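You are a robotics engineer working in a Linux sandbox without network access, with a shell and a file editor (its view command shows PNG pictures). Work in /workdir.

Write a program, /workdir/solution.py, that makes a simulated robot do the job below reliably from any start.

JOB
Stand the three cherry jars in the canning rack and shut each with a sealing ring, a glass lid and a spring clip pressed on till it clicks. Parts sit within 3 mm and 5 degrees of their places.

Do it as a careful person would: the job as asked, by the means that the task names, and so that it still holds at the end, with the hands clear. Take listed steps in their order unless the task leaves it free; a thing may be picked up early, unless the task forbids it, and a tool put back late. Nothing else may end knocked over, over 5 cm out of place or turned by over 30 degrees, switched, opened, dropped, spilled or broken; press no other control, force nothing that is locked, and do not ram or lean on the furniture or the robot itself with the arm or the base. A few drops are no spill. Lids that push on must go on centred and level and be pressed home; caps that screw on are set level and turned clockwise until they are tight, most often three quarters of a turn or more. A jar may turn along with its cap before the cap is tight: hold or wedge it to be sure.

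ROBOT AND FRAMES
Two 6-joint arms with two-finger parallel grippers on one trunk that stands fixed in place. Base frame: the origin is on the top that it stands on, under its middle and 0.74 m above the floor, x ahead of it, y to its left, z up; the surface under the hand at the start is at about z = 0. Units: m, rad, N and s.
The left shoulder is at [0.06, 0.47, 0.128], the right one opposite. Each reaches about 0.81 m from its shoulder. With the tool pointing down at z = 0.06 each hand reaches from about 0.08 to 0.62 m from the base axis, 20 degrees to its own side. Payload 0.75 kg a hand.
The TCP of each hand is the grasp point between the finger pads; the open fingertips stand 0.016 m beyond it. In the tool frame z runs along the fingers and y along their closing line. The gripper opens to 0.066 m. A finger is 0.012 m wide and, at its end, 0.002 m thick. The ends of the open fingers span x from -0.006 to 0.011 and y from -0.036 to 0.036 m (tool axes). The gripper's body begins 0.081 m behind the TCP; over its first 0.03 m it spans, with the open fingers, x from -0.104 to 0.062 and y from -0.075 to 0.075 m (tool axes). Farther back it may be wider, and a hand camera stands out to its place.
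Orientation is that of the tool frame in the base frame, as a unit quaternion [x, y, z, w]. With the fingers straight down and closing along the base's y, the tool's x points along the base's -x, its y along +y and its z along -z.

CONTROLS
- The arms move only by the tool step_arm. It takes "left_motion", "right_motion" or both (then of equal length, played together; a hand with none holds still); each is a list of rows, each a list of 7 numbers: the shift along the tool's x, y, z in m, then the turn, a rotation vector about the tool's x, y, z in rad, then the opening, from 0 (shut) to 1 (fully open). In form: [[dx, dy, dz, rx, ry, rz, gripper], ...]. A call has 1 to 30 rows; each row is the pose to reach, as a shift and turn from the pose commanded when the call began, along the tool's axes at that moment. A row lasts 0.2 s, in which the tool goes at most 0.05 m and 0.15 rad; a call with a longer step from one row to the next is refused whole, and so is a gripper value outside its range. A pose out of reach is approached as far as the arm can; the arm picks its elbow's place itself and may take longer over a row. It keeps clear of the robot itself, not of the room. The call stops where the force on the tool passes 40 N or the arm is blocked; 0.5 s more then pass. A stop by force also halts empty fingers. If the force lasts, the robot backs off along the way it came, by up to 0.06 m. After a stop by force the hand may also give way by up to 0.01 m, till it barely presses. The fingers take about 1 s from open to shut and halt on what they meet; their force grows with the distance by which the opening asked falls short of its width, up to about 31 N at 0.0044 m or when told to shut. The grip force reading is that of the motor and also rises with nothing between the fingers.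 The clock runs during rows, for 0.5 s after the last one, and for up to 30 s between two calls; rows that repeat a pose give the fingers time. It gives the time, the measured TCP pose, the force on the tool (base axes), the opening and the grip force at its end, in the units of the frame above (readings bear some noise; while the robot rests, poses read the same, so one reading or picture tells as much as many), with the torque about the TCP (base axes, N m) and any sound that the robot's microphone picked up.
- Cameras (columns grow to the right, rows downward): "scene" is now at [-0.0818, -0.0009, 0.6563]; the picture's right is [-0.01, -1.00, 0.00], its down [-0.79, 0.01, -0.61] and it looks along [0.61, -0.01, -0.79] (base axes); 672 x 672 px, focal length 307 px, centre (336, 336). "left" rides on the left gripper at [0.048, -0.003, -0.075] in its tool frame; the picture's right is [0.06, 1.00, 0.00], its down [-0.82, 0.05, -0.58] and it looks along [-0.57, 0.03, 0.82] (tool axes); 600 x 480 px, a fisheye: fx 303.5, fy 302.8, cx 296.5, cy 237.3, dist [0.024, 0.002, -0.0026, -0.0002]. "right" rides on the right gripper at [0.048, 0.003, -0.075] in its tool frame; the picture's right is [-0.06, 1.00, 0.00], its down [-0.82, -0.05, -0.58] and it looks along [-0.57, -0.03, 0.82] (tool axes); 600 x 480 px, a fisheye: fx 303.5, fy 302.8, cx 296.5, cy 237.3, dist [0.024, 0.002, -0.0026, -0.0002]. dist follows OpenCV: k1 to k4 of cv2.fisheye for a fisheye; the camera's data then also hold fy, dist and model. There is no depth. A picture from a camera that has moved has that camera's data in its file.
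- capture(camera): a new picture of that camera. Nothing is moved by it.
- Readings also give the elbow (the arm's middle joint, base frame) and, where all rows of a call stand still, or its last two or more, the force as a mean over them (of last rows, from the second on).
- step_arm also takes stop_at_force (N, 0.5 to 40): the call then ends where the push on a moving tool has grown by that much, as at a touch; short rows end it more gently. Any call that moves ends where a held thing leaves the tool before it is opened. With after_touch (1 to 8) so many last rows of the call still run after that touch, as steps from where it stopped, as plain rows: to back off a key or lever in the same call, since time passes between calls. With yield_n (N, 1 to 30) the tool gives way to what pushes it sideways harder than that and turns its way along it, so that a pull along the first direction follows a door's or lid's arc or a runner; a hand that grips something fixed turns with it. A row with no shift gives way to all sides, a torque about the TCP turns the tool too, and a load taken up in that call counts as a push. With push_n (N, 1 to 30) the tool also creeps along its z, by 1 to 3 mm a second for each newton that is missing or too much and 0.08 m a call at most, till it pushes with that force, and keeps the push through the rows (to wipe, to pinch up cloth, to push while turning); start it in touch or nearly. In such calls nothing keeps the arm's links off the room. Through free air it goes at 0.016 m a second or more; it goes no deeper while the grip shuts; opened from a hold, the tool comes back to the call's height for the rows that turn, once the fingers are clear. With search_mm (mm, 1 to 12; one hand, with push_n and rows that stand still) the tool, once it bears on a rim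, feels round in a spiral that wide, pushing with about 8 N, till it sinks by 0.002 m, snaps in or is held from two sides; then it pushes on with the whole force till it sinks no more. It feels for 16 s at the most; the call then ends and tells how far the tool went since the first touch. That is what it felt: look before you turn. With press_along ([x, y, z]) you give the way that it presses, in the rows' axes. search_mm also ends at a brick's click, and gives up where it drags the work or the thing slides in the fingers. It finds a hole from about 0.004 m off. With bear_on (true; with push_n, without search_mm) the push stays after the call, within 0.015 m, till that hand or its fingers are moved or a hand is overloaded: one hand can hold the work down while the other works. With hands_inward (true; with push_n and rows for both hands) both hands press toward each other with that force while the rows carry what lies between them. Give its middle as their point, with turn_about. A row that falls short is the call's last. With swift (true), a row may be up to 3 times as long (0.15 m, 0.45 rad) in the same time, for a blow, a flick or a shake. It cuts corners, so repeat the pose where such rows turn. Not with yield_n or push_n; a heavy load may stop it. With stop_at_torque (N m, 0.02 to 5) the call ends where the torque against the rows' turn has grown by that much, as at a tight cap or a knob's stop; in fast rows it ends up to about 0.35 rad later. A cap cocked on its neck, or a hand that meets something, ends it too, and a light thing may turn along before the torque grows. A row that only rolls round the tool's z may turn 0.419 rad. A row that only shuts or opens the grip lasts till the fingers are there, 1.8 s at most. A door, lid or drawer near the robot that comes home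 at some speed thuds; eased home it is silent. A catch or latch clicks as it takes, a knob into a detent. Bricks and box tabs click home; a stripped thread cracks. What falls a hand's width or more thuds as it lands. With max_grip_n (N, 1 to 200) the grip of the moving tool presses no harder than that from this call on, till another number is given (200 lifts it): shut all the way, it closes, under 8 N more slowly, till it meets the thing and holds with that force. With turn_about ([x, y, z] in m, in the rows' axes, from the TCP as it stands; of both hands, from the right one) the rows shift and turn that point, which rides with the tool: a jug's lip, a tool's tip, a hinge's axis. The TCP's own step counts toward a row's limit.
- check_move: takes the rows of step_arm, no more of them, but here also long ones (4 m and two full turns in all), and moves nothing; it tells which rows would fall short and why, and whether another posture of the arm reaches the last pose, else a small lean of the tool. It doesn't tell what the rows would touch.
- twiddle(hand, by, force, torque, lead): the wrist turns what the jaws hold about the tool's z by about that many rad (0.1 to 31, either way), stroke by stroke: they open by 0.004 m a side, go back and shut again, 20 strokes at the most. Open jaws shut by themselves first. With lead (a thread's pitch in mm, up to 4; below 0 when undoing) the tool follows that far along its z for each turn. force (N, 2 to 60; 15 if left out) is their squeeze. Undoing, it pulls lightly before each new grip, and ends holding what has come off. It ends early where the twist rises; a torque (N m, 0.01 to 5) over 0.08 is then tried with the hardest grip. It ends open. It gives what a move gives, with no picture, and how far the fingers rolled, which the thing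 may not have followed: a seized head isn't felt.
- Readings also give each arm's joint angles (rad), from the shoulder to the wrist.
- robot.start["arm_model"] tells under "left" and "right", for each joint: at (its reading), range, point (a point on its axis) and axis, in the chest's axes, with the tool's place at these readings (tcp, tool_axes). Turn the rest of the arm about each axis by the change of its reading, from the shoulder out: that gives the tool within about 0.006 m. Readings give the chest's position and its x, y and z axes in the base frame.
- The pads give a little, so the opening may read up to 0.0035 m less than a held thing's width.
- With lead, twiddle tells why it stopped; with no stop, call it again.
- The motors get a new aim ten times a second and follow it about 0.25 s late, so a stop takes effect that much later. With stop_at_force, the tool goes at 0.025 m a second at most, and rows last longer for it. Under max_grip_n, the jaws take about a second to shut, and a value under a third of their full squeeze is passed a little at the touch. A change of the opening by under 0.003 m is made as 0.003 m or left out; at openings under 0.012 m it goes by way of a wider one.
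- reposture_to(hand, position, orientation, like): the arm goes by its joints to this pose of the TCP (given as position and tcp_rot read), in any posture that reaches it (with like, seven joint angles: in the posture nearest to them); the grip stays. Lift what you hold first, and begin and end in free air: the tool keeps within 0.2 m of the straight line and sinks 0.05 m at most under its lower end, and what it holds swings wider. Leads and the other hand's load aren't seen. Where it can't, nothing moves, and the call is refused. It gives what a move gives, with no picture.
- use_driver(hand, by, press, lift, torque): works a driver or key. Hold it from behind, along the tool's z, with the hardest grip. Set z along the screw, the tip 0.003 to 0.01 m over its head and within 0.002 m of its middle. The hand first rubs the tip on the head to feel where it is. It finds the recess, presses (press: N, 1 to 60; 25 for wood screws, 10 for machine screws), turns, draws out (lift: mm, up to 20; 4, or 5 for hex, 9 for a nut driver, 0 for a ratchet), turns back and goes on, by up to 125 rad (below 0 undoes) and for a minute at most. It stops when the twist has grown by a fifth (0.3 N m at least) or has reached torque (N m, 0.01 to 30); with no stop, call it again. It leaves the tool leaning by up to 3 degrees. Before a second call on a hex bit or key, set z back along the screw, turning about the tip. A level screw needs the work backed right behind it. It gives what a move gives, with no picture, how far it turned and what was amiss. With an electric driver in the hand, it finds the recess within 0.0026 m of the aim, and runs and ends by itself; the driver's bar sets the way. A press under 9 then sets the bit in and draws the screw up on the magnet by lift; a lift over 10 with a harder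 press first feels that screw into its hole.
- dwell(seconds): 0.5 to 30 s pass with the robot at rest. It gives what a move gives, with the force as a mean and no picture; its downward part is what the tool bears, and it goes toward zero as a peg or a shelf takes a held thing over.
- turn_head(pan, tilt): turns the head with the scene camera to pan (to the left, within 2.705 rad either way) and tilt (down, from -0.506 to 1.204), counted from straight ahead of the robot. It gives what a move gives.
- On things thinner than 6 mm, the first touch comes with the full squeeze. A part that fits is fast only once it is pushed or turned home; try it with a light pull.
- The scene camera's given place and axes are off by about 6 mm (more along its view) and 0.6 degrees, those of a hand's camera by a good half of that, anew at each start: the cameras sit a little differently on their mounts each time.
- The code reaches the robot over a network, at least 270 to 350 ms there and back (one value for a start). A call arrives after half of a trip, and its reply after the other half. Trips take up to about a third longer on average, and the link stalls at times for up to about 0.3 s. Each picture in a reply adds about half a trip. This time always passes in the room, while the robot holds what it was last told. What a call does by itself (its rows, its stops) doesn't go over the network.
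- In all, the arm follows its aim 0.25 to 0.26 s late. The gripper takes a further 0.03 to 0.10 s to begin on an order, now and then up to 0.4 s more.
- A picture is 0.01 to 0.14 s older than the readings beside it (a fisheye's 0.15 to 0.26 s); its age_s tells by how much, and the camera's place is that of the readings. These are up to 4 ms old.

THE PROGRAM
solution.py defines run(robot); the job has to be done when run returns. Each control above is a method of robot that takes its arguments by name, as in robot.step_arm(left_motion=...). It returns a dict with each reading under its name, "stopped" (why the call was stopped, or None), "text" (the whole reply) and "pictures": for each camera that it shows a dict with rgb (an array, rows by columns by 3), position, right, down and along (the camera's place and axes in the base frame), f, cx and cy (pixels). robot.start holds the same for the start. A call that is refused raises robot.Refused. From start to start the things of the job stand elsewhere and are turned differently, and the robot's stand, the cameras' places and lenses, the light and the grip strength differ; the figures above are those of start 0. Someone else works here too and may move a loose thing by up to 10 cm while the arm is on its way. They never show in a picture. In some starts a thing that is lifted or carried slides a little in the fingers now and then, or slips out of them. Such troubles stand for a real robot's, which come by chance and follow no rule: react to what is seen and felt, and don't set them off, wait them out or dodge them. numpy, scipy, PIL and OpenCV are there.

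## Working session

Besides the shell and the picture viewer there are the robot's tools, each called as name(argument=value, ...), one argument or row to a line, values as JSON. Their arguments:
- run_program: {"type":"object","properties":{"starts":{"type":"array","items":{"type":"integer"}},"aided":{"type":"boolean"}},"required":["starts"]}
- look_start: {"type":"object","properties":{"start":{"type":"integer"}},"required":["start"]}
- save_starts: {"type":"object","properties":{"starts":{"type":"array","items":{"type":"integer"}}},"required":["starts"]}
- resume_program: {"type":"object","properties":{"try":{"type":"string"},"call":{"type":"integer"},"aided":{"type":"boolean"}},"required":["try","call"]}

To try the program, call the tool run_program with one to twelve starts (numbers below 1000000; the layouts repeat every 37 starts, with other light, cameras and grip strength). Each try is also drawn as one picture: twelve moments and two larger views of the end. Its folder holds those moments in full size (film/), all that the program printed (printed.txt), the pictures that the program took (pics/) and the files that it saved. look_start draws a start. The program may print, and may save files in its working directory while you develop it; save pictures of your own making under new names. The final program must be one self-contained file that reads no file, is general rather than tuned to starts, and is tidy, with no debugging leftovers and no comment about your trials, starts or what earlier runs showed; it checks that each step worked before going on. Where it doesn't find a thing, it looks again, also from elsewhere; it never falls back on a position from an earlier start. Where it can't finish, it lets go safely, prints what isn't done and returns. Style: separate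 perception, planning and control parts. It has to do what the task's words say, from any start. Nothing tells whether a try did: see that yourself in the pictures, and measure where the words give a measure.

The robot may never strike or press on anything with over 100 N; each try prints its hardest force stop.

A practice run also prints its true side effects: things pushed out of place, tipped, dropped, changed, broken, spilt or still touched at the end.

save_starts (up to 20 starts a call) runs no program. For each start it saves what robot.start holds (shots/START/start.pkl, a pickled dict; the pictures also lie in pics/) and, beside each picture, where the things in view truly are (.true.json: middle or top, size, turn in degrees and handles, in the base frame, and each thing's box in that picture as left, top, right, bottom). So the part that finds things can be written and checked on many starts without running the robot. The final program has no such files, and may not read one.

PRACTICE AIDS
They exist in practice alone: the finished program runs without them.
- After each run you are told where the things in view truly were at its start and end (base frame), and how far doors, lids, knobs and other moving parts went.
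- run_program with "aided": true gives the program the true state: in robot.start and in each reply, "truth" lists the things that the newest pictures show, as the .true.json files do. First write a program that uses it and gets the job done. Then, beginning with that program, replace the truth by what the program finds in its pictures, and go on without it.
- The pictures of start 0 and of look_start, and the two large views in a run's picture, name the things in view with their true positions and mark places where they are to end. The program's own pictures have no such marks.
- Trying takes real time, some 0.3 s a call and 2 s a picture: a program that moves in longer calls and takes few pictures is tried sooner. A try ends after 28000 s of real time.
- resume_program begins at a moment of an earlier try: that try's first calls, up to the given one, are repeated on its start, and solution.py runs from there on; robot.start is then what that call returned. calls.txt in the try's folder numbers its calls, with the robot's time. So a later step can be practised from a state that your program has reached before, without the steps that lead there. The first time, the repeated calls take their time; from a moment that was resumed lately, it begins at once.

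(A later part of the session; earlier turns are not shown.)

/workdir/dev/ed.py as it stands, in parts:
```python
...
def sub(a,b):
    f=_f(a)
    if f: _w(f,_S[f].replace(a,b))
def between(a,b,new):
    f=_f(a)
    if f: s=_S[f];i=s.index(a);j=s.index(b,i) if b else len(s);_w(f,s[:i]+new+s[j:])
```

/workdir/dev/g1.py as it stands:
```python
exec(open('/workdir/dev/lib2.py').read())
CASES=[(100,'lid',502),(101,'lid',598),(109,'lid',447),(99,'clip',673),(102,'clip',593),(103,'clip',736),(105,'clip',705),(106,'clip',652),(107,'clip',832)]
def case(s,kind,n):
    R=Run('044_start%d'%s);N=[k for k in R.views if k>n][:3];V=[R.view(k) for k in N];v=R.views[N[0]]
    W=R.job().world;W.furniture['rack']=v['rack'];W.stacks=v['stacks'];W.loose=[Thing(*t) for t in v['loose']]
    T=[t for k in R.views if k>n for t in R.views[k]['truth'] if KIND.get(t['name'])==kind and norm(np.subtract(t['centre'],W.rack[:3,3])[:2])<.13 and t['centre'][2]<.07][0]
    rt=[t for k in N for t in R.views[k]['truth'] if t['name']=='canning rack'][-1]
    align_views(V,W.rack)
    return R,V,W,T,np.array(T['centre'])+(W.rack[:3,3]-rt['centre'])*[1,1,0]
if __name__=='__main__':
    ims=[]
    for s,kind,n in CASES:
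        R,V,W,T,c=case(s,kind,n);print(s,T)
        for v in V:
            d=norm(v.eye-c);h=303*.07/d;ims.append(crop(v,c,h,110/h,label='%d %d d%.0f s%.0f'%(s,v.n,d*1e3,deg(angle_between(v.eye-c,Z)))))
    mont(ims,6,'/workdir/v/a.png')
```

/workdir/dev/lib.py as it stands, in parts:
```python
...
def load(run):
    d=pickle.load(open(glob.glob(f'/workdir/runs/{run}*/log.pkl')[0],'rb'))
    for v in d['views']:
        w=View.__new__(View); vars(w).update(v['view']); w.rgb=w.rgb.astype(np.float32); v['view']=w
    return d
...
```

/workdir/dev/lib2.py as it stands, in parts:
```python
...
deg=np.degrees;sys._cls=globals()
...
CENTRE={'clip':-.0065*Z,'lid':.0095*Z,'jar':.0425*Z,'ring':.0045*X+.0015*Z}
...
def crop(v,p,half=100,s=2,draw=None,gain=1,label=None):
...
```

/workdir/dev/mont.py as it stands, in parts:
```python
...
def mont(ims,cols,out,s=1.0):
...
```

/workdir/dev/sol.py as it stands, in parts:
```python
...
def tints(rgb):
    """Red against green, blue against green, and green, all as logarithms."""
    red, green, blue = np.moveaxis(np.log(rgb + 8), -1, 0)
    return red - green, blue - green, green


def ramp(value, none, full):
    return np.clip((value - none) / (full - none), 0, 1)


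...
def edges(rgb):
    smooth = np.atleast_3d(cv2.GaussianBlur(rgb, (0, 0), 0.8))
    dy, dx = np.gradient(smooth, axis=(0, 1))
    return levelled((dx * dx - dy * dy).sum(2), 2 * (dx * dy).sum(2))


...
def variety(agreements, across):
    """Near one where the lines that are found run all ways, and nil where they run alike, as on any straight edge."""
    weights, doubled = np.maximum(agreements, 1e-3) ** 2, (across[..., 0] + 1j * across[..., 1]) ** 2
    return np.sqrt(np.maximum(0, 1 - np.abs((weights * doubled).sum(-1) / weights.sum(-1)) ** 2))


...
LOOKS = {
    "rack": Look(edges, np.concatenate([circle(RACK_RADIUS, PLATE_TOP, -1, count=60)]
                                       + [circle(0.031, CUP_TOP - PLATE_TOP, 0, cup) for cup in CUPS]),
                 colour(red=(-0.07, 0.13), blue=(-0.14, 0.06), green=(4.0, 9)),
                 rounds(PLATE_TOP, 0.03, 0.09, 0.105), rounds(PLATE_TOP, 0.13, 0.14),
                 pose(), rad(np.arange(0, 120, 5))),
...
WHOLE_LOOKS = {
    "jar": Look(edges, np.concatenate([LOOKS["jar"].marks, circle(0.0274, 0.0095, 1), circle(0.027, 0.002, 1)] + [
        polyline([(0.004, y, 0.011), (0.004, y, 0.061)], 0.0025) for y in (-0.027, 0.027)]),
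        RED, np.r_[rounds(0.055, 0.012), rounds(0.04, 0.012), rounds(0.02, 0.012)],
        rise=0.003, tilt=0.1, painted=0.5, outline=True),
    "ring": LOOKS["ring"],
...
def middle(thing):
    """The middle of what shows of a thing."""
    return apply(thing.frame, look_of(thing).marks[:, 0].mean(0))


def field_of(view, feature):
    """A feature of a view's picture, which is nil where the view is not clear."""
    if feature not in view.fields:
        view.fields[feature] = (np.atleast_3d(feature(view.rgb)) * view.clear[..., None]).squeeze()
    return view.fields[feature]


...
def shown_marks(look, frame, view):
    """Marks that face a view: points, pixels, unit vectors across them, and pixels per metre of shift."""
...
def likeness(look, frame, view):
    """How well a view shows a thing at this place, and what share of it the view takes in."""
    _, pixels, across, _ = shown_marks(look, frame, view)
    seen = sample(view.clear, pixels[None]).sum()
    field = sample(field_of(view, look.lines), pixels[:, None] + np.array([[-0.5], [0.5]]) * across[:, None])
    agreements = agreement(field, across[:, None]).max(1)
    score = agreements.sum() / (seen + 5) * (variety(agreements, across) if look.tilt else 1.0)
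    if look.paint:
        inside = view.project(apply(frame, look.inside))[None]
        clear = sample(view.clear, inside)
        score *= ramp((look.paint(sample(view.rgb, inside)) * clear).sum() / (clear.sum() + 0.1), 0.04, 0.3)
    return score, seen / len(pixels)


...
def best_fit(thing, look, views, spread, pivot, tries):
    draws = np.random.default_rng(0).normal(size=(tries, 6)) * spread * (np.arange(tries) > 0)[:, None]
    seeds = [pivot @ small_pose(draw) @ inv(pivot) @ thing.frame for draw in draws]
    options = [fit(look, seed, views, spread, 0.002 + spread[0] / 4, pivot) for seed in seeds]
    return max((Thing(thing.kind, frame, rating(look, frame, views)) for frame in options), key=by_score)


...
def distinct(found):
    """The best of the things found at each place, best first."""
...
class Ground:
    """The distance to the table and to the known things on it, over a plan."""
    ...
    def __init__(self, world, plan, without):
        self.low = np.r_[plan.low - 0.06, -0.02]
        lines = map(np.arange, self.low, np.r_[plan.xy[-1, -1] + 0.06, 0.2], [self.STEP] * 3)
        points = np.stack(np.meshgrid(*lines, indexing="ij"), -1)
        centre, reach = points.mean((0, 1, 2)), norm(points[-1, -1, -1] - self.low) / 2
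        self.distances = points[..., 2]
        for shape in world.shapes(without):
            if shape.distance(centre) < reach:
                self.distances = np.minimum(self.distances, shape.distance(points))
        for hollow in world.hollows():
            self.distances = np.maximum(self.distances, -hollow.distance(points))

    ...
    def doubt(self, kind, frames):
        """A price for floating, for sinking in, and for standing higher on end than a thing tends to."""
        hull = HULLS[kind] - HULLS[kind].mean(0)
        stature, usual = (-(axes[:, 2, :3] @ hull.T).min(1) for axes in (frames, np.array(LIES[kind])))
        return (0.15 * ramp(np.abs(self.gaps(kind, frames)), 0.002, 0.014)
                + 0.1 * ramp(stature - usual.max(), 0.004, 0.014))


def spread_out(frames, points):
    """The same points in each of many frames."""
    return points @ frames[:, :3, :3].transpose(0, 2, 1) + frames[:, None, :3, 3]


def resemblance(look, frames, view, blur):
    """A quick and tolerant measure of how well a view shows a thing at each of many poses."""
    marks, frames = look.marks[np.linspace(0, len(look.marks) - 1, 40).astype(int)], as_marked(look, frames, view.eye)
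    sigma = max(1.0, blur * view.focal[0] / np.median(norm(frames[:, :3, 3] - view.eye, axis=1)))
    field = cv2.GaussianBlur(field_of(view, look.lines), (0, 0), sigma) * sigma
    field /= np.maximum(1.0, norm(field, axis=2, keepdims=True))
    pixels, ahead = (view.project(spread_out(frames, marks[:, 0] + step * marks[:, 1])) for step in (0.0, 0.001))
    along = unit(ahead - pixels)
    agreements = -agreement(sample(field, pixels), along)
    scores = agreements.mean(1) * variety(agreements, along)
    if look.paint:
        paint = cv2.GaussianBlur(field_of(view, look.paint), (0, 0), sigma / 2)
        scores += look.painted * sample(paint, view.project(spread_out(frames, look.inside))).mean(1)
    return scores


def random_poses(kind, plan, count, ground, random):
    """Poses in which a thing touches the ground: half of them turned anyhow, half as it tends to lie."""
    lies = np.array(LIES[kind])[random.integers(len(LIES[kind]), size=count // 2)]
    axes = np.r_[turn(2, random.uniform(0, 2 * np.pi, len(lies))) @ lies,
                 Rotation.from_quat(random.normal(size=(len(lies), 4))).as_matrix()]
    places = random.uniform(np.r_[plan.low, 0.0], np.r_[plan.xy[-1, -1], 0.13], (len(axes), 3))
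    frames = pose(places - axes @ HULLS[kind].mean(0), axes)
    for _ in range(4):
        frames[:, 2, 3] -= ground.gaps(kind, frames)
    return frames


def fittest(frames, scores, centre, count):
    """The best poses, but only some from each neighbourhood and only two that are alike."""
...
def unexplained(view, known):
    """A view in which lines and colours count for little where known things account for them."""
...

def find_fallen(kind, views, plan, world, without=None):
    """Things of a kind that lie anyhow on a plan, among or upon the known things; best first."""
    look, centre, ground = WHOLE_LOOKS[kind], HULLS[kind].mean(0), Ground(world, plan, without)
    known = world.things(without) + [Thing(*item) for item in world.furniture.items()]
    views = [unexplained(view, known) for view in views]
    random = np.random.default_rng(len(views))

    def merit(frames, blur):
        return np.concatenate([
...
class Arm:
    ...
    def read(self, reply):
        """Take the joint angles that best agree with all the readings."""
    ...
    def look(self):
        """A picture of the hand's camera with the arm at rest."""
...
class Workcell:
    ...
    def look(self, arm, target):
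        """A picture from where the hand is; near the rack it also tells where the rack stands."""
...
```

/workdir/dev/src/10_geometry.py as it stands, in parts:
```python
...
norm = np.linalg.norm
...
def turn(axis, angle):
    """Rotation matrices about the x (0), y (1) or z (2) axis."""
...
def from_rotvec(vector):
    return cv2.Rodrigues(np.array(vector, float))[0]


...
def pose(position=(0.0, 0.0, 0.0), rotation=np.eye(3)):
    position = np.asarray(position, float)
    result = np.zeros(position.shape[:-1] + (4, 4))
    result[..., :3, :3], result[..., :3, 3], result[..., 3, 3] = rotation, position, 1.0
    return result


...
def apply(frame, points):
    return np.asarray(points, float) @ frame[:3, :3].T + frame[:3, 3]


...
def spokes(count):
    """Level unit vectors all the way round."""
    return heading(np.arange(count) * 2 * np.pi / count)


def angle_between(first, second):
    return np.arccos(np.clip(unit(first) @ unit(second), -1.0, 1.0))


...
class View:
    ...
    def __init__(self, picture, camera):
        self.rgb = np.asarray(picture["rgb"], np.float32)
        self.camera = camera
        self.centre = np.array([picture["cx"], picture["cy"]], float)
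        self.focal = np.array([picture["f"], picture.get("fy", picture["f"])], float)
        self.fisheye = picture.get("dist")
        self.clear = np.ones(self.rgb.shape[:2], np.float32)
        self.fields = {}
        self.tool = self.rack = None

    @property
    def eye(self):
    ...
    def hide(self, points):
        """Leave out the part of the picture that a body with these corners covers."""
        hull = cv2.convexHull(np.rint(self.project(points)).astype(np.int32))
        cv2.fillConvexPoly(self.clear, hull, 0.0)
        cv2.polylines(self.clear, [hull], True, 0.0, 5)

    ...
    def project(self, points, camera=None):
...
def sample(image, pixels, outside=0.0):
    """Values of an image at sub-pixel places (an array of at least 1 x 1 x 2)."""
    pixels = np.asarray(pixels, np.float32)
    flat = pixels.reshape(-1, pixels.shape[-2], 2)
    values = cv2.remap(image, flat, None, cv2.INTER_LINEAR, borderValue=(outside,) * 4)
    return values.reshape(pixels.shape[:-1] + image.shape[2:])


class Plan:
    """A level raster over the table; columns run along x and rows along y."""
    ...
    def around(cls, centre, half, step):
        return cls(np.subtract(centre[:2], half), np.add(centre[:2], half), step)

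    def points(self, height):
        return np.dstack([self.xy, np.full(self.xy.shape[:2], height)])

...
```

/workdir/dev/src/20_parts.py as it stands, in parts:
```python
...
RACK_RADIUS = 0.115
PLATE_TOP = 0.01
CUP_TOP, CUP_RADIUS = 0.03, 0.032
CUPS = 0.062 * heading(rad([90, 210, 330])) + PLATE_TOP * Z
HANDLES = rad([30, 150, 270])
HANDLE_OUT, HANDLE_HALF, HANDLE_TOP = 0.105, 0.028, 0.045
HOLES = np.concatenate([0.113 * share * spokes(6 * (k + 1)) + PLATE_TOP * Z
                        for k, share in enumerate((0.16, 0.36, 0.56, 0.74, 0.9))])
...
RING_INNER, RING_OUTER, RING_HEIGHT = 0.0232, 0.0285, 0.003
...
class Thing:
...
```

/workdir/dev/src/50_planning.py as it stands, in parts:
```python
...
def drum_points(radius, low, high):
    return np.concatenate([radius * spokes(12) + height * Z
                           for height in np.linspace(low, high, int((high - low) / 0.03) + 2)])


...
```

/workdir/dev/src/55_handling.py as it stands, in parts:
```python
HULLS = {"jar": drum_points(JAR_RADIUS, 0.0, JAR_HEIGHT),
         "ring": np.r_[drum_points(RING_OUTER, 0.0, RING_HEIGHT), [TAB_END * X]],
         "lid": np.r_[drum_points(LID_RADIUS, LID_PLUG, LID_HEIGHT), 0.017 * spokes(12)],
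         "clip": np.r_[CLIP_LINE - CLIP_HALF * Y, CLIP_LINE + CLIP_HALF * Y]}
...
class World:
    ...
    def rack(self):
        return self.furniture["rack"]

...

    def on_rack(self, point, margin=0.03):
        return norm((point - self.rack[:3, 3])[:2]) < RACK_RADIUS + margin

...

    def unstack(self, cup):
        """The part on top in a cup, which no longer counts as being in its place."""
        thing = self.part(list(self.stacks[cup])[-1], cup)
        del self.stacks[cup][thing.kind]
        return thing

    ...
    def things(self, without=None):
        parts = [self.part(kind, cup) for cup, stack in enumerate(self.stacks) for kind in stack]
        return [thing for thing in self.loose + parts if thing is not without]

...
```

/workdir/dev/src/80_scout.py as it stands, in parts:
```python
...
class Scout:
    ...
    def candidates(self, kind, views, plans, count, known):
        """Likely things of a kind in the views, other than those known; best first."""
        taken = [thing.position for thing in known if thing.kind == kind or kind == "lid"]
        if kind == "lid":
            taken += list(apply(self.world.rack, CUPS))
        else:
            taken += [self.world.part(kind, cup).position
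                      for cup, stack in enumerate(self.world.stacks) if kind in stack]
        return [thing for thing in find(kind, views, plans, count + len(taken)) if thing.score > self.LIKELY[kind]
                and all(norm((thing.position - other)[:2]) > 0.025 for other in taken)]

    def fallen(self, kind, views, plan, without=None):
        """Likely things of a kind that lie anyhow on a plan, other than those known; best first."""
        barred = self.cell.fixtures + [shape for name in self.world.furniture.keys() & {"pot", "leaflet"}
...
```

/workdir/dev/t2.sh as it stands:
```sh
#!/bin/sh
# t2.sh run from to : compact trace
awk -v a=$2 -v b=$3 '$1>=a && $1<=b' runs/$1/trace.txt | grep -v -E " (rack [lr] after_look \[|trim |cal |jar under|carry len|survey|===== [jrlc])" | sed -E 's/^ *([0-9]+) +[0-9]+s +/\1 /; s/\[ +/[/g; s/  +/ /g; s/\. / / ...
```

View /workdir/v/a.png

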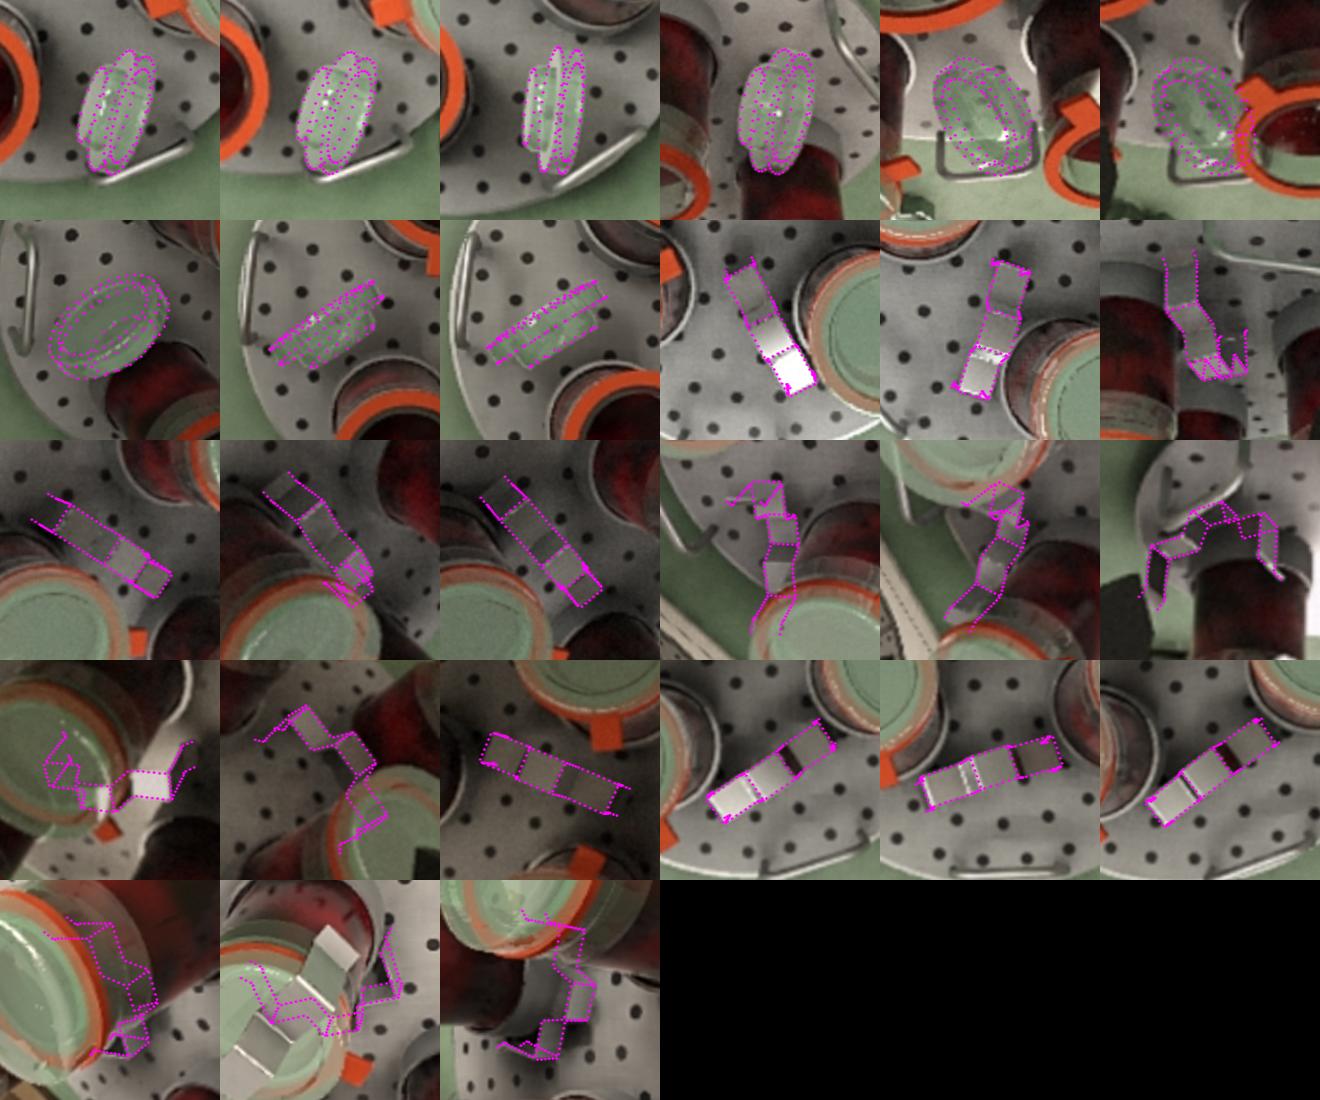

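```bash
cd /workdir; sh dev/t2.sh 044_start106 671 860 | grep -v -E "held|lower" | head -48; echo ======; sh dev/t2.sh 044_start105 786 930 | grep -v -E "held" | head -40
```

```text
671 inspect clip l 3 0.40 at [266 -12 30] tilt 2 err [-0.1 -0.8 -1 ] T(tilt 0 z [10 51])
671 FOUND at [266 -12 30] tilt 2 err [-0.1 -0.8 -1 ] T(tilt 0 z [10 51])
671 ===== DISLODGE clip [-49 35 36] [3, 3, 3] at [266 -12 30] tilt 2 err [-0.1 -0.8 -1 ] T(tilt 0 z [10 51])
677 inspect lid l 2 0.50 at [288 39 94] tilt 0 err [-0.7 -1.4 -1.7] T(tilt 0 z [86 105])
677 move left g0 final cost 0.16 lean 0/0
685 !! step_arm thud stopped in row 1 (left hand): the force on the tool passed its limit at 49 N (the readings are from after the stop); th
687 TROUBLE the left arm was stopped: stopped in row 1 (left hand): the force on the tool passed its limit at 49 N (the readings are from af
688 ===== DISLODGE clip [-49 35 35] [2, 3, 3] at [266 -12 30] tilt 2 err [0.3 -0.6 -1 ] T(tilt 0 z [10 51])
694 inspect lid l 2 0.47 at [289 39 82] tilt 10 err [-13.5 105.9 -14.1] T(tilt 0 z [86 105])
694 move left g2 final cost 0.20 lean 5/12
701 shut w 55.4
702 picked w 55.4 hold [-1.1 0 -0.4]
704 TROUBLE the left arm fell short of its goal
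706 TROUBLE the left arm fell short of its goal
714 ===== DISLODGE clip [-48 34 36] [2, 3, 3] at [266 -12 30] tilt 2 err [0.7 -0.7 -1 ] T(tilt 0 z [10 51])
720 inspect lid l 2 0.43 at [286 38 94] tilt 11 err [-16.2 104.9 -1.7] T(tilt 0 z [86 105])
720 move left g0 final cost 0.17 lean 11/0
728 shut w 56.4
729 picked w 56.4 hold [-0.3 0 -0.5]
732 TROUBLE the left arm fell short of its goal
734 TROUBLE the left arm fell short of its goal
743 ===== DISLODGE clip [-49 34 35] [2, 3, 3] at [266 -12 30] tilt 2 err [0.4 -0.8 -1 ] T(tilt 0 z [10 51])
752 inspect lid l None 0.43 at [286 39 92] tilt 11 err [-16.2 104.7 -4.5] T(tilt 0 z [86 105])
752 TROUBLE it is not where it was seen
752 SEARCH lid [287.6 38.8 82.1]
761 inspect lid l None 0.00 at [288 40 96] tilt 0 err [-14.1 106 -0.4] T(tilt 0 z [86 105])
779 inspect lid l 3 0.48 at [103 150 10] tilt 1 err [-1 -1.6 0.4] T(tilt 0 z [0 19])
779 FOUND at [103 150 10] tilt 1 err [-1 -1.6 0.4] T(tilt 0 z [0 19])
779 ===== DISLODGE clip [-48 35 35] [2, 3, 3] at [266 -12 30] tilt 2 err [17.8 11.6 0 ] T(tilt 0 z [10 51])
788 inspect ring l None 0.00 at [283 37 93] tilt 1 err [-23.7 -13 47 ] T(tilt 67 z [5 87])
788 TROUBLE it is not where it was seen
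788 SEARCH ring [287.1 39.2 91.6]
797 inspect ring l None 0.00 at [291 42 93] tilt 0 err [-15.8 -9 47.4] T(tilt 67 z [5 87])
851 TROUBLE no ring is to be found
851 ===== DISLODGE clip [-49 35 35] [1, 3, 3] at [266 -12 30] tilt 2 err [17.1 11.8 0 ] T(tilt 0 z [10 51])
857 inspect jar l 2 0.35 at [277 37 53] tilt 13 err [9.9 2.2 -2.9] T(tilt 76 z [8 105])
857 move left g16 stage [103.2 18.8] cost 3.47 lean 13/0
======
786 inspect clip l 3 0.40 at [389 -7 30] tilt 0 err [-0.8 -0.6 -0.7] T(tilt 0 z [10 51])
786 FOUND at [389 -7 30] tilt 0 err [-0.8 -0.6 -0.7] T(tilt 0 z [10 51])
786 ===== DISLODGE clip [7 -9 36] [3, 3, 3] at [389 -7 30] tilt 0 err [-0.8 -0.6 -0.7] T(tilt 0 z [10 51])
793 inspect lid r 2 0.50 at [330 -29 96] tilt 0 err [0.1 1.1 -0.5] T(tilt 0 z [86 105])
793 move right g0 final cost 0.18 lean 0/0
800 lower [0.5 0.2 -0.4]
801 shut w 55.1
802 picked w 55.1 hold [-0 0 -0.4]
807 lower [-0.1 -0.5 -1 ]
809 ===== DISLODGE clip [6 -8 35] [3, 2, 3] at [389 -7 30] tilt 0 err [-1.5 -0.4 -0.7] T(tilt 0 z [10 51])
815 inspect ring r 2 0.66 at [337 -30 95] tilt 4 err [-0 0.9 0 ] T(tilt 4 z [91 99])
815 move right g1 final cost 0.66 lean 10/12
819 rack r after_look none
823 lower [0.2 -0.6 1.2]
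824 shut w 0.0
826 TROUBLE the fingers did not close on it as they should
826 ===== DISLODGE clip [6 -9 36] [3, 1, 3] at [389 -7 30] tilt 0 err [-1.3 -0.6 -0.7] T(tilt 0 z [10 51])
832 inspect ring r 2 0.46 at [333 -33 97] tilt 12 err [-2 5 2.3] T(tilt 5 z [90 100])
832 move right g1 final cost 0.74 lean 22/12
838 lower [0.3 -0.4 -1.1]
839 shut w 0.0
841 TROUBLE the fingers did not close on it as they should
842 ===== DISLODGE clip [7 -8 35] [3, 1, 3] at [389 -7 30] tilt 0 err [-1 -0 -0.7] T(tilt 0 z [10 51])
848 inspect ring r 2 0.64 at [334 -33 96] tilt 5 err [-0.1 5.8 0.6] T(tilt 5 z [90 100])
848 move right g0 final cost 0.75 lean 5/0
854 lower [0.8 -0.3 -0.7]
855 shut w 0.0
857 TROUBLE the fingers did not close on it as they should
858 ===== DISLODGE clip [6 -8 35] [3, 1, 3] at [389 -7 30] tilt 0 err [-2 0.3 -0.7] T(tilt 0 z [10 51])
864 inspect ring r 2 0.64 at [335 -34 96] tilt 6 err [1.2 5.5 0.5] T(tilt 5 z [90 100])
864 move right g5 final cost 1.04 lean 34/31
871 lower [0.9 -0.4 -1.5]
872 shut w 0.0
874 TROUBLE the fingers did not close on it as they should
875 ===== DISLODGE clip [6 -8 35] [3, 1, 3] at [389 -7 30] tilt 0 err [-1.5 0.4 -0.7] T(tilt 0 z [10 51])
881 inspect ring r 2 0.68 at [335 -35 95] tilt 5 err [1.1 5 0.4] T(tilt 5 z [90 100])
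881 move right g0 final cost 1.34 lean 5/0
887 lower [1.9 -0.4 -0.9]
888 shut w 0.0
890 TROUBLE the fingers did not close on it as they should
```

```bash
cd /workdir/dev; rm -rf src_old8; cp -r src src_old8; cat ed.py; cat > e1.py <<'E'
exec(open('/workdir/dev/ed.py').read())
sub('''        self.tool = self.rack = None
''','''        self.tool = self.rack = None
        self.cluttered = True  # whether it may show straight edges that have nothing to do with the parts
''')
sub('''    score = agreements.sum() / (seen + 5) * (variety(agreements, across) if look.tilt else 1.0)
''','''    score = agreements.sum() / (seen + 5) * (variety(agreements, across) if look.tilt and view.cluttered else 1.0)
''')
sub('''    scores = agreements.mean(1) * variety(agreements, along)
''','''    scores = agreements.mean(1) * (variety(agreements, along) if view.cluttered else 1.0)
''')
sub('''def find_fallen(kind''','''def plate_only(view, world):
    """A view of what lies on the rack's plate, without its holes, its handles and the jars."""
    outline = apply(world.rack, RACK_RADIUS * spokes(24) + PLATE_TOP * Z)
    beyond, view = copy.copy(view), copy.copy(view)
    beyond.clear = np.ones_like(view.clear)
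    beyond.hide(np.r_[outline, outline + 0.03 * Z])
    view.clear, view.fields, view.cluttered = view.clear * (1 - beyond.clear), {}, False
    bodies = [hole + 0.0025 * spokes(6) for hole in HOLES]
    bodies += [np.array(ends) + offset for angle in HANDLES for ends in itertools.pairwise(HANDLE_LINE @ turn(2, angle).T)
               for offset in (0.002 * spokes(4)[:, None],)]
    for cup, stack in enumerate(world.stacks):
        bodies += [apply(frame, HULLS[kind]) for kind, frame in stack.items()]
        bodies += [CUPS[cup] + drum_points(CUP_RADIUS, 0.0, CUP_TOP - PLATE_TOP)] if stack else []
    for body in bodies:
        view.hide(apply(world.rack, body.reshape(-1, 3)))
    return view


def find_fallen(kind''')
sub('''HOLES = np.concatenate(''','''HANDLE_LINE = np.array([(HANDLE_OUT, -0.0255, PLATE_TOP), (HANDLE_OUT, -0.0255, 0.0425),
                        (HANDLE_OUT, 0.0255, 0.0425), (HANDLE_OUT, 0.0255, PLATE_TOP)])
HOLES = np.concatenate(''')
E
python3 e1.py; python3 --version; cat > g3.py <<'E'
__name__='x';exec(open('/workdir/dev/g1.py').read())
ims=[]
for s,kind,n in CASES:
    R,V,W,T,c=case(s,kind,n);F=pickle.load(open('/tmp/true%d.pkl'%s,'rb'));look=WHOLE_LOOKS[kind]
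    M=[plate_only(v,W) for v in V]
    plan=Plan.around(W.rack[:3,3],.1,.005)
    print(s,kind,['%.2f/%.2f'%likeness(look,F,v) for v in M],'res',['%.2f'%np.mean([resemblance(look,F[None],v,b) for v in M]) for b in (.004,.002,.0012)])
    Fs=find_fallen(kind,M,plan,W)[:4];print('    ',['%.2f d%.0f'%(f.score,1e3*norm(apply(f.frame,CENTRE[kind])-c)) for f in Fs])
    for v in M[:2]:
        w=copy.copy(v);w.rgb=v.rgb*(.35+.65*v.clear[...,None]);d=norm(v.eye-c);h=303*.11/d;ims.append(crop(w,c,h,110/h))
mont(ims,6,'/workdir/v/a.png')
E
export OMP_NUM_THREADS=1; time python3 g3.py
```

```text
import glob,atexit,sys
_S={f:open(f).read() for f in sorted(glob.glob('/workdir/dev/src/*.py'))}
def _f(a):
    F=[f for f,s in _S.items() for _ in range(s.count(a))]
    if len(F)!=1: print('EDIT FAILED (%d matches):'%len(F),a[:90]);return None
    return F[0]
def _w(f,s): _S[f]=s;open(f,'w').write(s)
def sub(a,b):
    f=_f(a)
    if f: _w(f,_S[f].replace(a,b))
def between(a,b,new):
    f=_f(a)
    if f: s=_S[f];i=s.index(a);j=s.index(b,i) if b else len(s);_w(f,s[:i]+new+s[j:])
Python 3.13.15
100 lid ['0.32/0.72', '0.25/0.67', '0.44/0.76'] res ['0.47', '0.43', '0.39']
     ['0.27 d69', '0.19 d17', '0.18 d48', '0.16 d126']
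101 lid ['0.21/0.42', '0.21/0.61', '0.22/0.51'] res ['0.33', '0.28', '0.25']
     ['0.17 d128', '0.15 d23', '0.10 d117', '0.04 d114']
109 lid ['0.28/0.53', '0.24/0.80', '0.28/0.93'] res ['0.41', '0.40', '0.36']
     ['0.15 d59', '0.13 d17', '0.11 d64', '0.10 d40']
99 clip ['0.39/0.65', '0.29/0.73', '0.38/0.42'] res ['0.08', '0.13', '0.13']
     ['0.26 d129', '0.25 d157', '0.21 d143', '0.21 d42']
102 clip ['0.39/0.60', '0.29/0.34', '0.30/0.61'] res ['0.00', '0.07', '0.09']
     ['0.24 d102', '0.21 d91', '0.21 d98', '0.19 d123']
103 clip ['0.31/0.49', '0.38/0.49', '0.40/0.22'] res ['0.04', '0.09', '0.09']
     ['0.22 d195', '0.21 d175', '0.18 d40', '0.17 d123']
105 clip ['0.54/0.16', '0.43/0.23', '0.37/0.84'] res ['0.07', '0.12', '0.12']
     ['0.34 d2', '0.25 d111', '0.22 d85', '0.17 d79']
106 clip ['0.44/0.89', '0.42/0.59', '0.40/0.77'] res ['0.18', '0.22', '0.21']
     ['0.40 d1', '0.29 d102', '0.26 d88', '0.25 d64']
107 clip ['0.30/0.11', '0.48/0.28', '0.38/0.37'] res ['0.04', '0.06', '0.06']
     ['0.39 d62', '0.33 d89', '0.33 d76', '0.30 d83']
real	0m42.908s
user	0m39.597s
sys	0m3.950s
```

View /workdir/v/a.png

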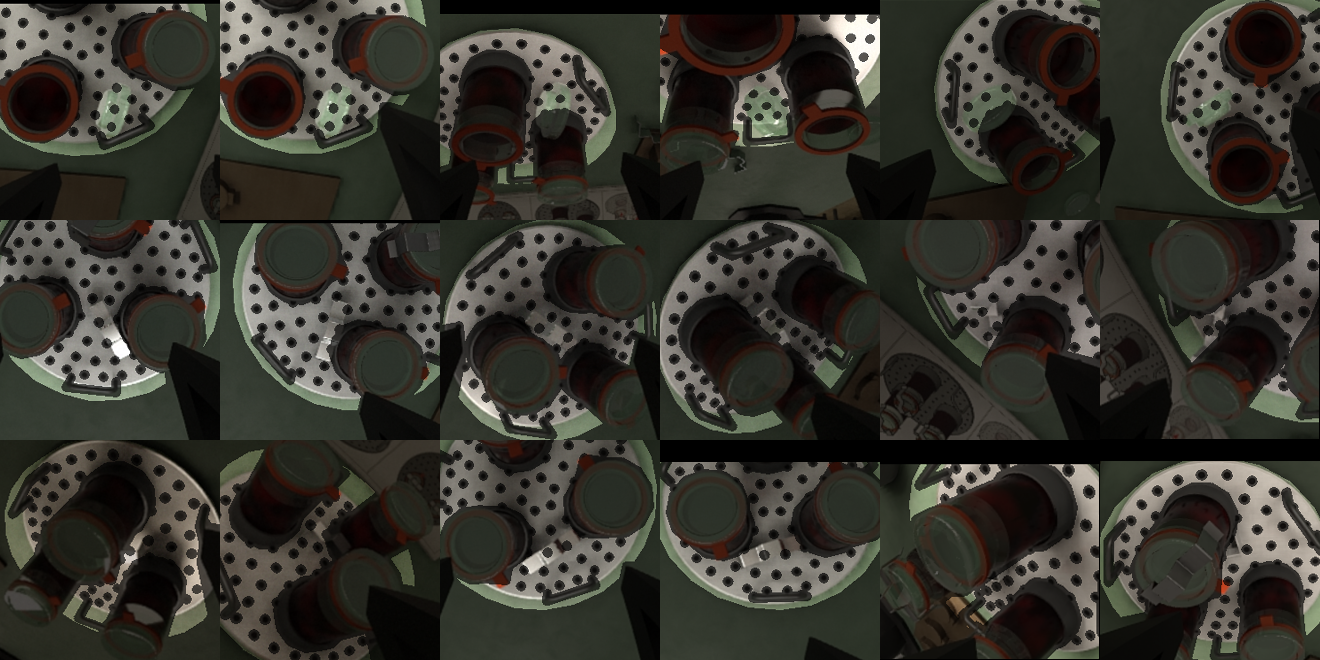

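```bash
cd /workdir/dev; cat > e2.py <<'E'
exec(open('/workdir/dev/ed.py').read())
between('def plate_only(',None,'''def plate_only(view, world):
    """A view of what lies on the rack's plate, without its holes, its handles and the jars."""
    view, plate = copy.copy(view), np.zeros_like(view.clear)
    rim = view.project(apply(world.rack, (RACK_RADIUS - 0.004) * spokes(24) + PLATE_TOP * Z))
    view.clear, view.cluttered = view.clear * cv2.fillPoly(plate, [np.rint(rim).astype(np.int32)], 1.0), False
    bodies = [hole + 0.002 * spokes(6) for hole in HOLES]
    bodies += [(np.array(ends)[:, None] + 0.002 * spokes(4)).reshape(-1, 3)
               for angle in HANDLES for ends in itertools.pairwise(HANDLE_LINE @ turn(2, angle).T)]
    for cup, stack in zip(CUPS, world.stacks):
        bodies += [apply(frame, HULLS[kind]) for kind, frame in stack.items()]
        bodies += [cup + drum_points(CUP_RADIUS, 0.0, CUP_TOP - PLATE_TOP)] if stack else []
    for body in bodies:
        view.hide(apply(world.rack, body))
    # Against the bare steel, glass is told by its green.
    red = tints(cv2.GaussianBlur(view.rgb, (0, 0), 1.0))[0]
    steel = np.median(red[view.clear > 0]) if view.clear.any() else 0.0
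    view.fields = {LOOKS["lid"].paint: (2 * ramp(steel - red, 0.03, 0.09) * view.clear).astype(np.float32)}
    return view


def breed(kind, views, ground, frames, first_blur):
    """The things that guessed poses lead to as they are varied and culled on ever sharper views; best first."""
    look, centre, random = WHOLE_LOOKS[kind], HULLS[kind].mean(0), np.random.default_rng(0)

    def merit(poses, blur):
        return np.concatenate([
            np.mean([resemblance(look, part, view, blur) for view in views], 0) - ground.doubt(kind, part)
            for part in np.array_split(poses, len(poses) // 20000 + 1)])

    frames = fittest(frames, merit(frames, first_blur), centre, 300)
    for blur, count in np.geomspace((first_blur, 240), (0.0012, 40), 8):
        steps = random.normal(size=(30, len(frames), 6)) * (1, 1, 1, 45, 45, 45) * blur
        steps *= random.lognormal(-0.4, 0.8, (30, len(frames), 1))
        steps[0] = 0.0
        steps = steps.reshape(-1, 6)
        moves = pose(centre) @ pose(steps[:, :3], Rotation.from_rotvec(steps[:, 3:]).as_matrix()) @ pose(-centre)
        brood = frames @ moves.reshape(30, -1, 4, 4)
        scores = merit(brood.reshape(-1, 4, 4), blur).reshape(30, -1)
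        frames = fittest(brood[scores.argmax(0), np.arange(len(frames))], scores.max(0), centre, int(count))
    found = []
    for frame in frames:
        thing = best_fit(Thing(kind, frame), look, views, np.array([0.003] * 3 + [0.15] * 3), frame @ pose(centre), 1)
        thing.score -= ground.doubt(kind, thing.frame[None])[0]
        if kind == "ring" and thing.frame[2, 2] < 0:
            thing.frame = thing.frame @ pose(RING_HEIGHT * Z, turn(0, np.pi))
        found.append(thing)
    return distinct(found)


def find_fallen(kind, views, plan, world, without=None):
    """Things of a kind that lie anyhow on a plan, among or upon the known things; best first."""
    ground = Ground(world, plan, without)
    known = world.things(without) + [Thing(*item) for item in world.furniture.items()]
    frames = random_poses(kind, plan, 0.13, 60000, ground, np.random.default_rng(len(views)))
    return breed(kind, [unexplained(view, known) for view in views], ground, frames, 0.004)


def find_lodged(kind, views, plan, world, without=None):
    """Things of a kind that lie anyhow down on the rack's plate, within a plan; best first."""
    ground = Ground(world, plan, without)
    frames = random_poses(kind, plan, 0.04, 300000, ground, np.random.default_rng(len(views)))
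    places = spread_out(frames, HULLS[kind].mean(0)[None])[:, 0]
    frames = frames[world.on_plate(places) & (ground.doubt(kind, frames) < 0.02)]
    return breed(kind, [plate_only(view, world) for view in views], ground, frames, 0.002) if len(frames) else []
''')
sub('def random_poses(kind, plan, count, ground, random):','def random_poses(kind, plan, height, count, ground, random):')
sub('np.r_[plan.xy[-1, -1], 0.13]','np.r_[plan.xy[-1, -1], height]')
sub('''        self.low = np.r_[plan.low - 0.06, -0.02]
''','''        self.world, self.low = world, np.r_[plan.low - 0.06, -0.02]
''')
sub('''        """A price for floating, for sinking in, and for standing higher on end than a thing tends to."""''',
'''        """A price for floating, for sinking in, and for standing on end where no jars can prop a thing up."""''')
sub('''                + 0.1 * ramp(stature - usual.max(), 0.004, 0.014))''','''                + 0.1 * ramp(stature - usual.max(), 0.004, 0.014) * ~self.world.on_plate(frames[:, :3, 3]))''')
between('    def on_rack(self','    def unstack(','''    def on_rack(self, points, margin=0.03):
        return norm((points - self.rack[:3, 3])[..., :2], axis=-1) < RACK_RADIUS + margin

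    def on_plate(self, points):
        return self.on_rack(points, 0.0) & (points[..., 2] < 0.07)

    def lodged(self):
        """The small parts that lie down on the rack, among the jars."""
        return [thing for thing in self.loose if thing.kind != "jar" and self.on_plate(middle(thing))]

''')
E
python3 e2.py; cat > g3.py <<'E'
__name__='x';exec(open('/workdir/dev/g1.py').read())
import time
for s,kind,n in CASES:
    R,V,W,T,c=case(s,kind,n);F=pickle.load(open('/tmp/true%d.pkl'%s,'rb'));look=WHOLE_LOOKS[kind]
    M=[plate_only(v,W) for v in V];t=time.time()
    plan=Plan.around(W.rack[:3,3],.1,.005)
    Fs=find_lodged(kind,V,plan,W)[:4]
    print(s,kind,['%.2f/%.2f'%likeness(look,F,v) for v in M],['%.2f d%.0f a%.0f'%(f.score,1e3*norm(apply(f.frame,CENTRE[kind])-c),deg(angle_between(f.frame[:3,2],F[:3,2]))) for f in Fs],'%.0fs'%(time.time()-t))
E
export OMP_NUM_THREADS=1; time python3 g3.py
```

```text
100 lid ['0.31/0.71', '0.23/0.65', '0.43/0.78'] ['0.32 d2 a0'] 11s
101 lid ['0.21/0.45', '0.22/0.39', '0.26/0.40'] ['0.14 d15 a21', '0.09 d33 a107'] 11s
109 lid ['0.28/0.56', '0.24/0.83', '0.28/0.94'] ['0.26 d1 a1', '0.18 d40 a103'] 13s
99 clip ['0.40/0.67', '0.28/0.77', '0.39/0.45'] ['0.36 d1 a2', '0.18 d40 a128', '0.14 d28 a168'] 13s
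102 clip ['0.39/0.62', '0.28/0.36', '0.31/0.62'] ['0.27 d88 a89', '0.23 d79 a97', '0.20 d64 a119', '0.19 d80 a31'] 9s
103 clip ['0.28/0.48', '0.33/0.36', '0.24/0.11'] ['0.31 d15 a36', '0.24 d121 a94', '0.18 d47 a84', '0.17 d90 a87'] 12s
105 clip ['0.50/0.19', '0.43/0.25', '0.37/0.86'] ['0.40 d1 a1', '0.23 d67 a104', '0.23 d44 a87', '0.20 d85 a105'] 11s
106 clip ['0.45/0.89', '0.42/0.63', '0.40/0.79'] ['0.40 d1 a2', '0.33 d44 a165', '0.18 d35 a111', '0.15 d61 a89'] 10s
107 clip ['0.30/0.11', '0.48/0.29', '0.38/0.40'] ['0.39 d117 a107', '0.31 d127 a68', '0.30 d112 a103', '0.19 d127 a87'] 11s
real	1m41.757s
user	1m29.583s
sys	0m13.266s
```

```bash
cd /workdir/dev; cat > e3.py <<'E'
exec(open('/workdir/dev/ed.py').read())
sub('''def plate_only(view, world):
    """A view of what lies on the rack's plate, without its holes, its handles and the jars."""''','''def plate_only(view, world, kind):
    """A view for a part that lies on the rack's plate, without its holes, its handles and the jars."""''')
between('''    # Against the bare steel''','''def breed(''','''    if kind == "lid":
        # Against the bare steel, glass is told by its green.
        red = tints(cv2.GaussianBlur(view.rgb, (0, 0), 0.8))[0]
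        green = np.float32(ramp(np.median(np.r_[red[view.clear > 0], 0.0]) - red, 0.02, 0.1))
        view.fields = {LOOKS["lid"].paint: 2 * green * view.clear,
                       edges: edges(np.dstack([view.rgb, 60 * green])) * view.clear[..., None]}
    return view


''')
sub('''    view, plate = copy.copy(view), np.zeros_like(view.clear)
''','''    view, plate = copy.copy(view), np.zeros_like(view.clear)
    view.fields, view.cluttered = {}, False
''')
sub('''    view.clear, view.cluttered = view.clear * cv2.fillPoly(plate, [np.rint(rim).astype(np.int32)], 1.0), False
''','''    view.clear = view.clear * cv2.fillPoly(plate, [np.rint(rim).astype(np.int32)], 1.0)
''')
sub('''    return breed(kind, [plate_only(view, world) for view in views], ground, frames, 0.002) if len(frames) else []
''','''    views = [plate_only(view, world, kind) for view in views]
    return breed(kind, views, ground, frames, 0.002) if len(frames) else []
''')
sub('''        clear = sample(view.clear, inside)
        score *= ramp((look.paint(sample(view.rgb, inside)) * clear).sum() / (clear.sum() + 0.1), 0.04, 0.3)
''','''        paint, clear = sample(field_of(view, look.paint), inside), sample(view.clear, inside)
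        score *= ramp(paint.sum() / (clear.sum() + 0.1), 0.04, 0.3)
''')
E
python3 e3.py; cat > g3.py <<'E'
__name__='x';exec(open('/workdir/dev/g1.py').read())
import time
for s,kind,n in CASES:
    R,V,W,T,c=case(s,kind,n);F=pickle.load(open('/tmp/true%d.pkl'%s,'rb'));look=WHOLE_LOOKS[kind]
    plan=Plan.around(W.rack[:3,3],.1,.005)
    for k in ('lid','clip'):
        M=[plate_only(v,W,k) for v in V];Fs=find_lodged(k,V,plan,W)[:3]
        print(s,kind,k,['%.2f d%.0f sh%.1f'%(f.score,1e3*norm(apply(f.frame,CENTRE[kind])-c),sum(likeness(WHOLE_LOOKS[k],f.frame,v)[1] for v in M)) for f in Fs])
E
export OMP_NUM_THREADS=1; time python3 g3.py
```

```text
100 lid lid ['0.35 d1 sh2.1', '0.17 d32 sh2.7']
100 lid clip ['0.29 d22 sh2.1', '0.21 d20 sh2.6', '0.21 d93 sh2.1']
101 lid lid ['0.26 d1 sh1.3']
101 lid clip ['0.24 d107 sh0.9', '0.19 d16 sh1.7', '0.17 d95 sh1.0']
109 lid lid ['0.33 d1 sh2.4', '0.08 d31 sh2.4']
109 lid clip ['0.26 d93 sh1.2', '0.23 d117 sh1.4', '0.20 d21 sh2.1']
99 clip lid ['0.00 d42 sh2.0', '0.00 d14 sh1.8', '0.00 d69 sh1.5']
99 clip clip ['0.36 d1 sh1.9', '0.18 d40 sh2.1', '0.14 d28 sh2.1']
102 clip lid ['0.00 d47 sh2.0', '0.00 d96 sh2.1']
102 clip clip ['0.27 d88 sh1.0', '0.23 d79 sh1.4', '0.20 d64 sh1.5']
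103 clip lid ['0.04 d28 sh1.4', '0.00 d90 sh1.6', '0.00 d138 sh1.4']
103 clip clip ['0.31 d15 sh1.0', '0.24 d121 sh0.9', '0.18 d47 sh1.1']
105 clip lid ['0.01 d66 sh1.1', '0.00 d57 sh1.6', '0.00 d102 sh1.2']
105 clip clip ['0.40 d1 sh1.3', '0.23 d67 sh1.2', '0.23 d44 sh1.4']
106 clip lid ['0.00 d37 sh2.6', '0.00 d38 sh2.7', '0.00 d51 sh2.3']
106 clip clip ['0.40 d1 sh2.4', '0.33 d44 sh2.0', '0.18 d35 sh2.3']
107 clip lid ['0.00 d141 sh1.6', '0.00 d113 sh0.6']
107 clip clip ['0.39 d117 sh0.9', '0.31 d127 sh1.1', '0.30 d112 sh1.1']
real	3m11.225s
user	2m46.903s
sys	0m26.382s
```

```bash
cd /workdir/dev; cat > g4.py <<'E'
__name__='x';exec(open('/workdir/dev/g1.py').read())
ims=[]
for s,kind,n in [CASES[k] for k in (2,4,8)]:
    R,V,W,T,c=case(s,kind,n);plan=Plan.around(W.rack[:3,3],.1,.005);k='clip'
    M=[plate_only(v,W,k) for v in V]
    for f in find_lodged(k,V,plan,W)[:2]:
        for v in M:
            w=copy.copy(v);w.rgb=v.rgb*(.7+.5*v.clear[...,None]);c=middle(f);d=norm(v.eye-c);h=303*.05/d;ims.append(crop(w,c,h,110/h,draw=[(shown_marks(WHOLE_LOOKS[k],f.frame,v)[0][::2],(255,0,255))],label='%d %.2f'%(s,f.score)))
mont(ims,6,'/workdir/v/a.png')
E
export OMP_NUM_THREADS=1; python3 g4.py
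```

```text
(no output)
```

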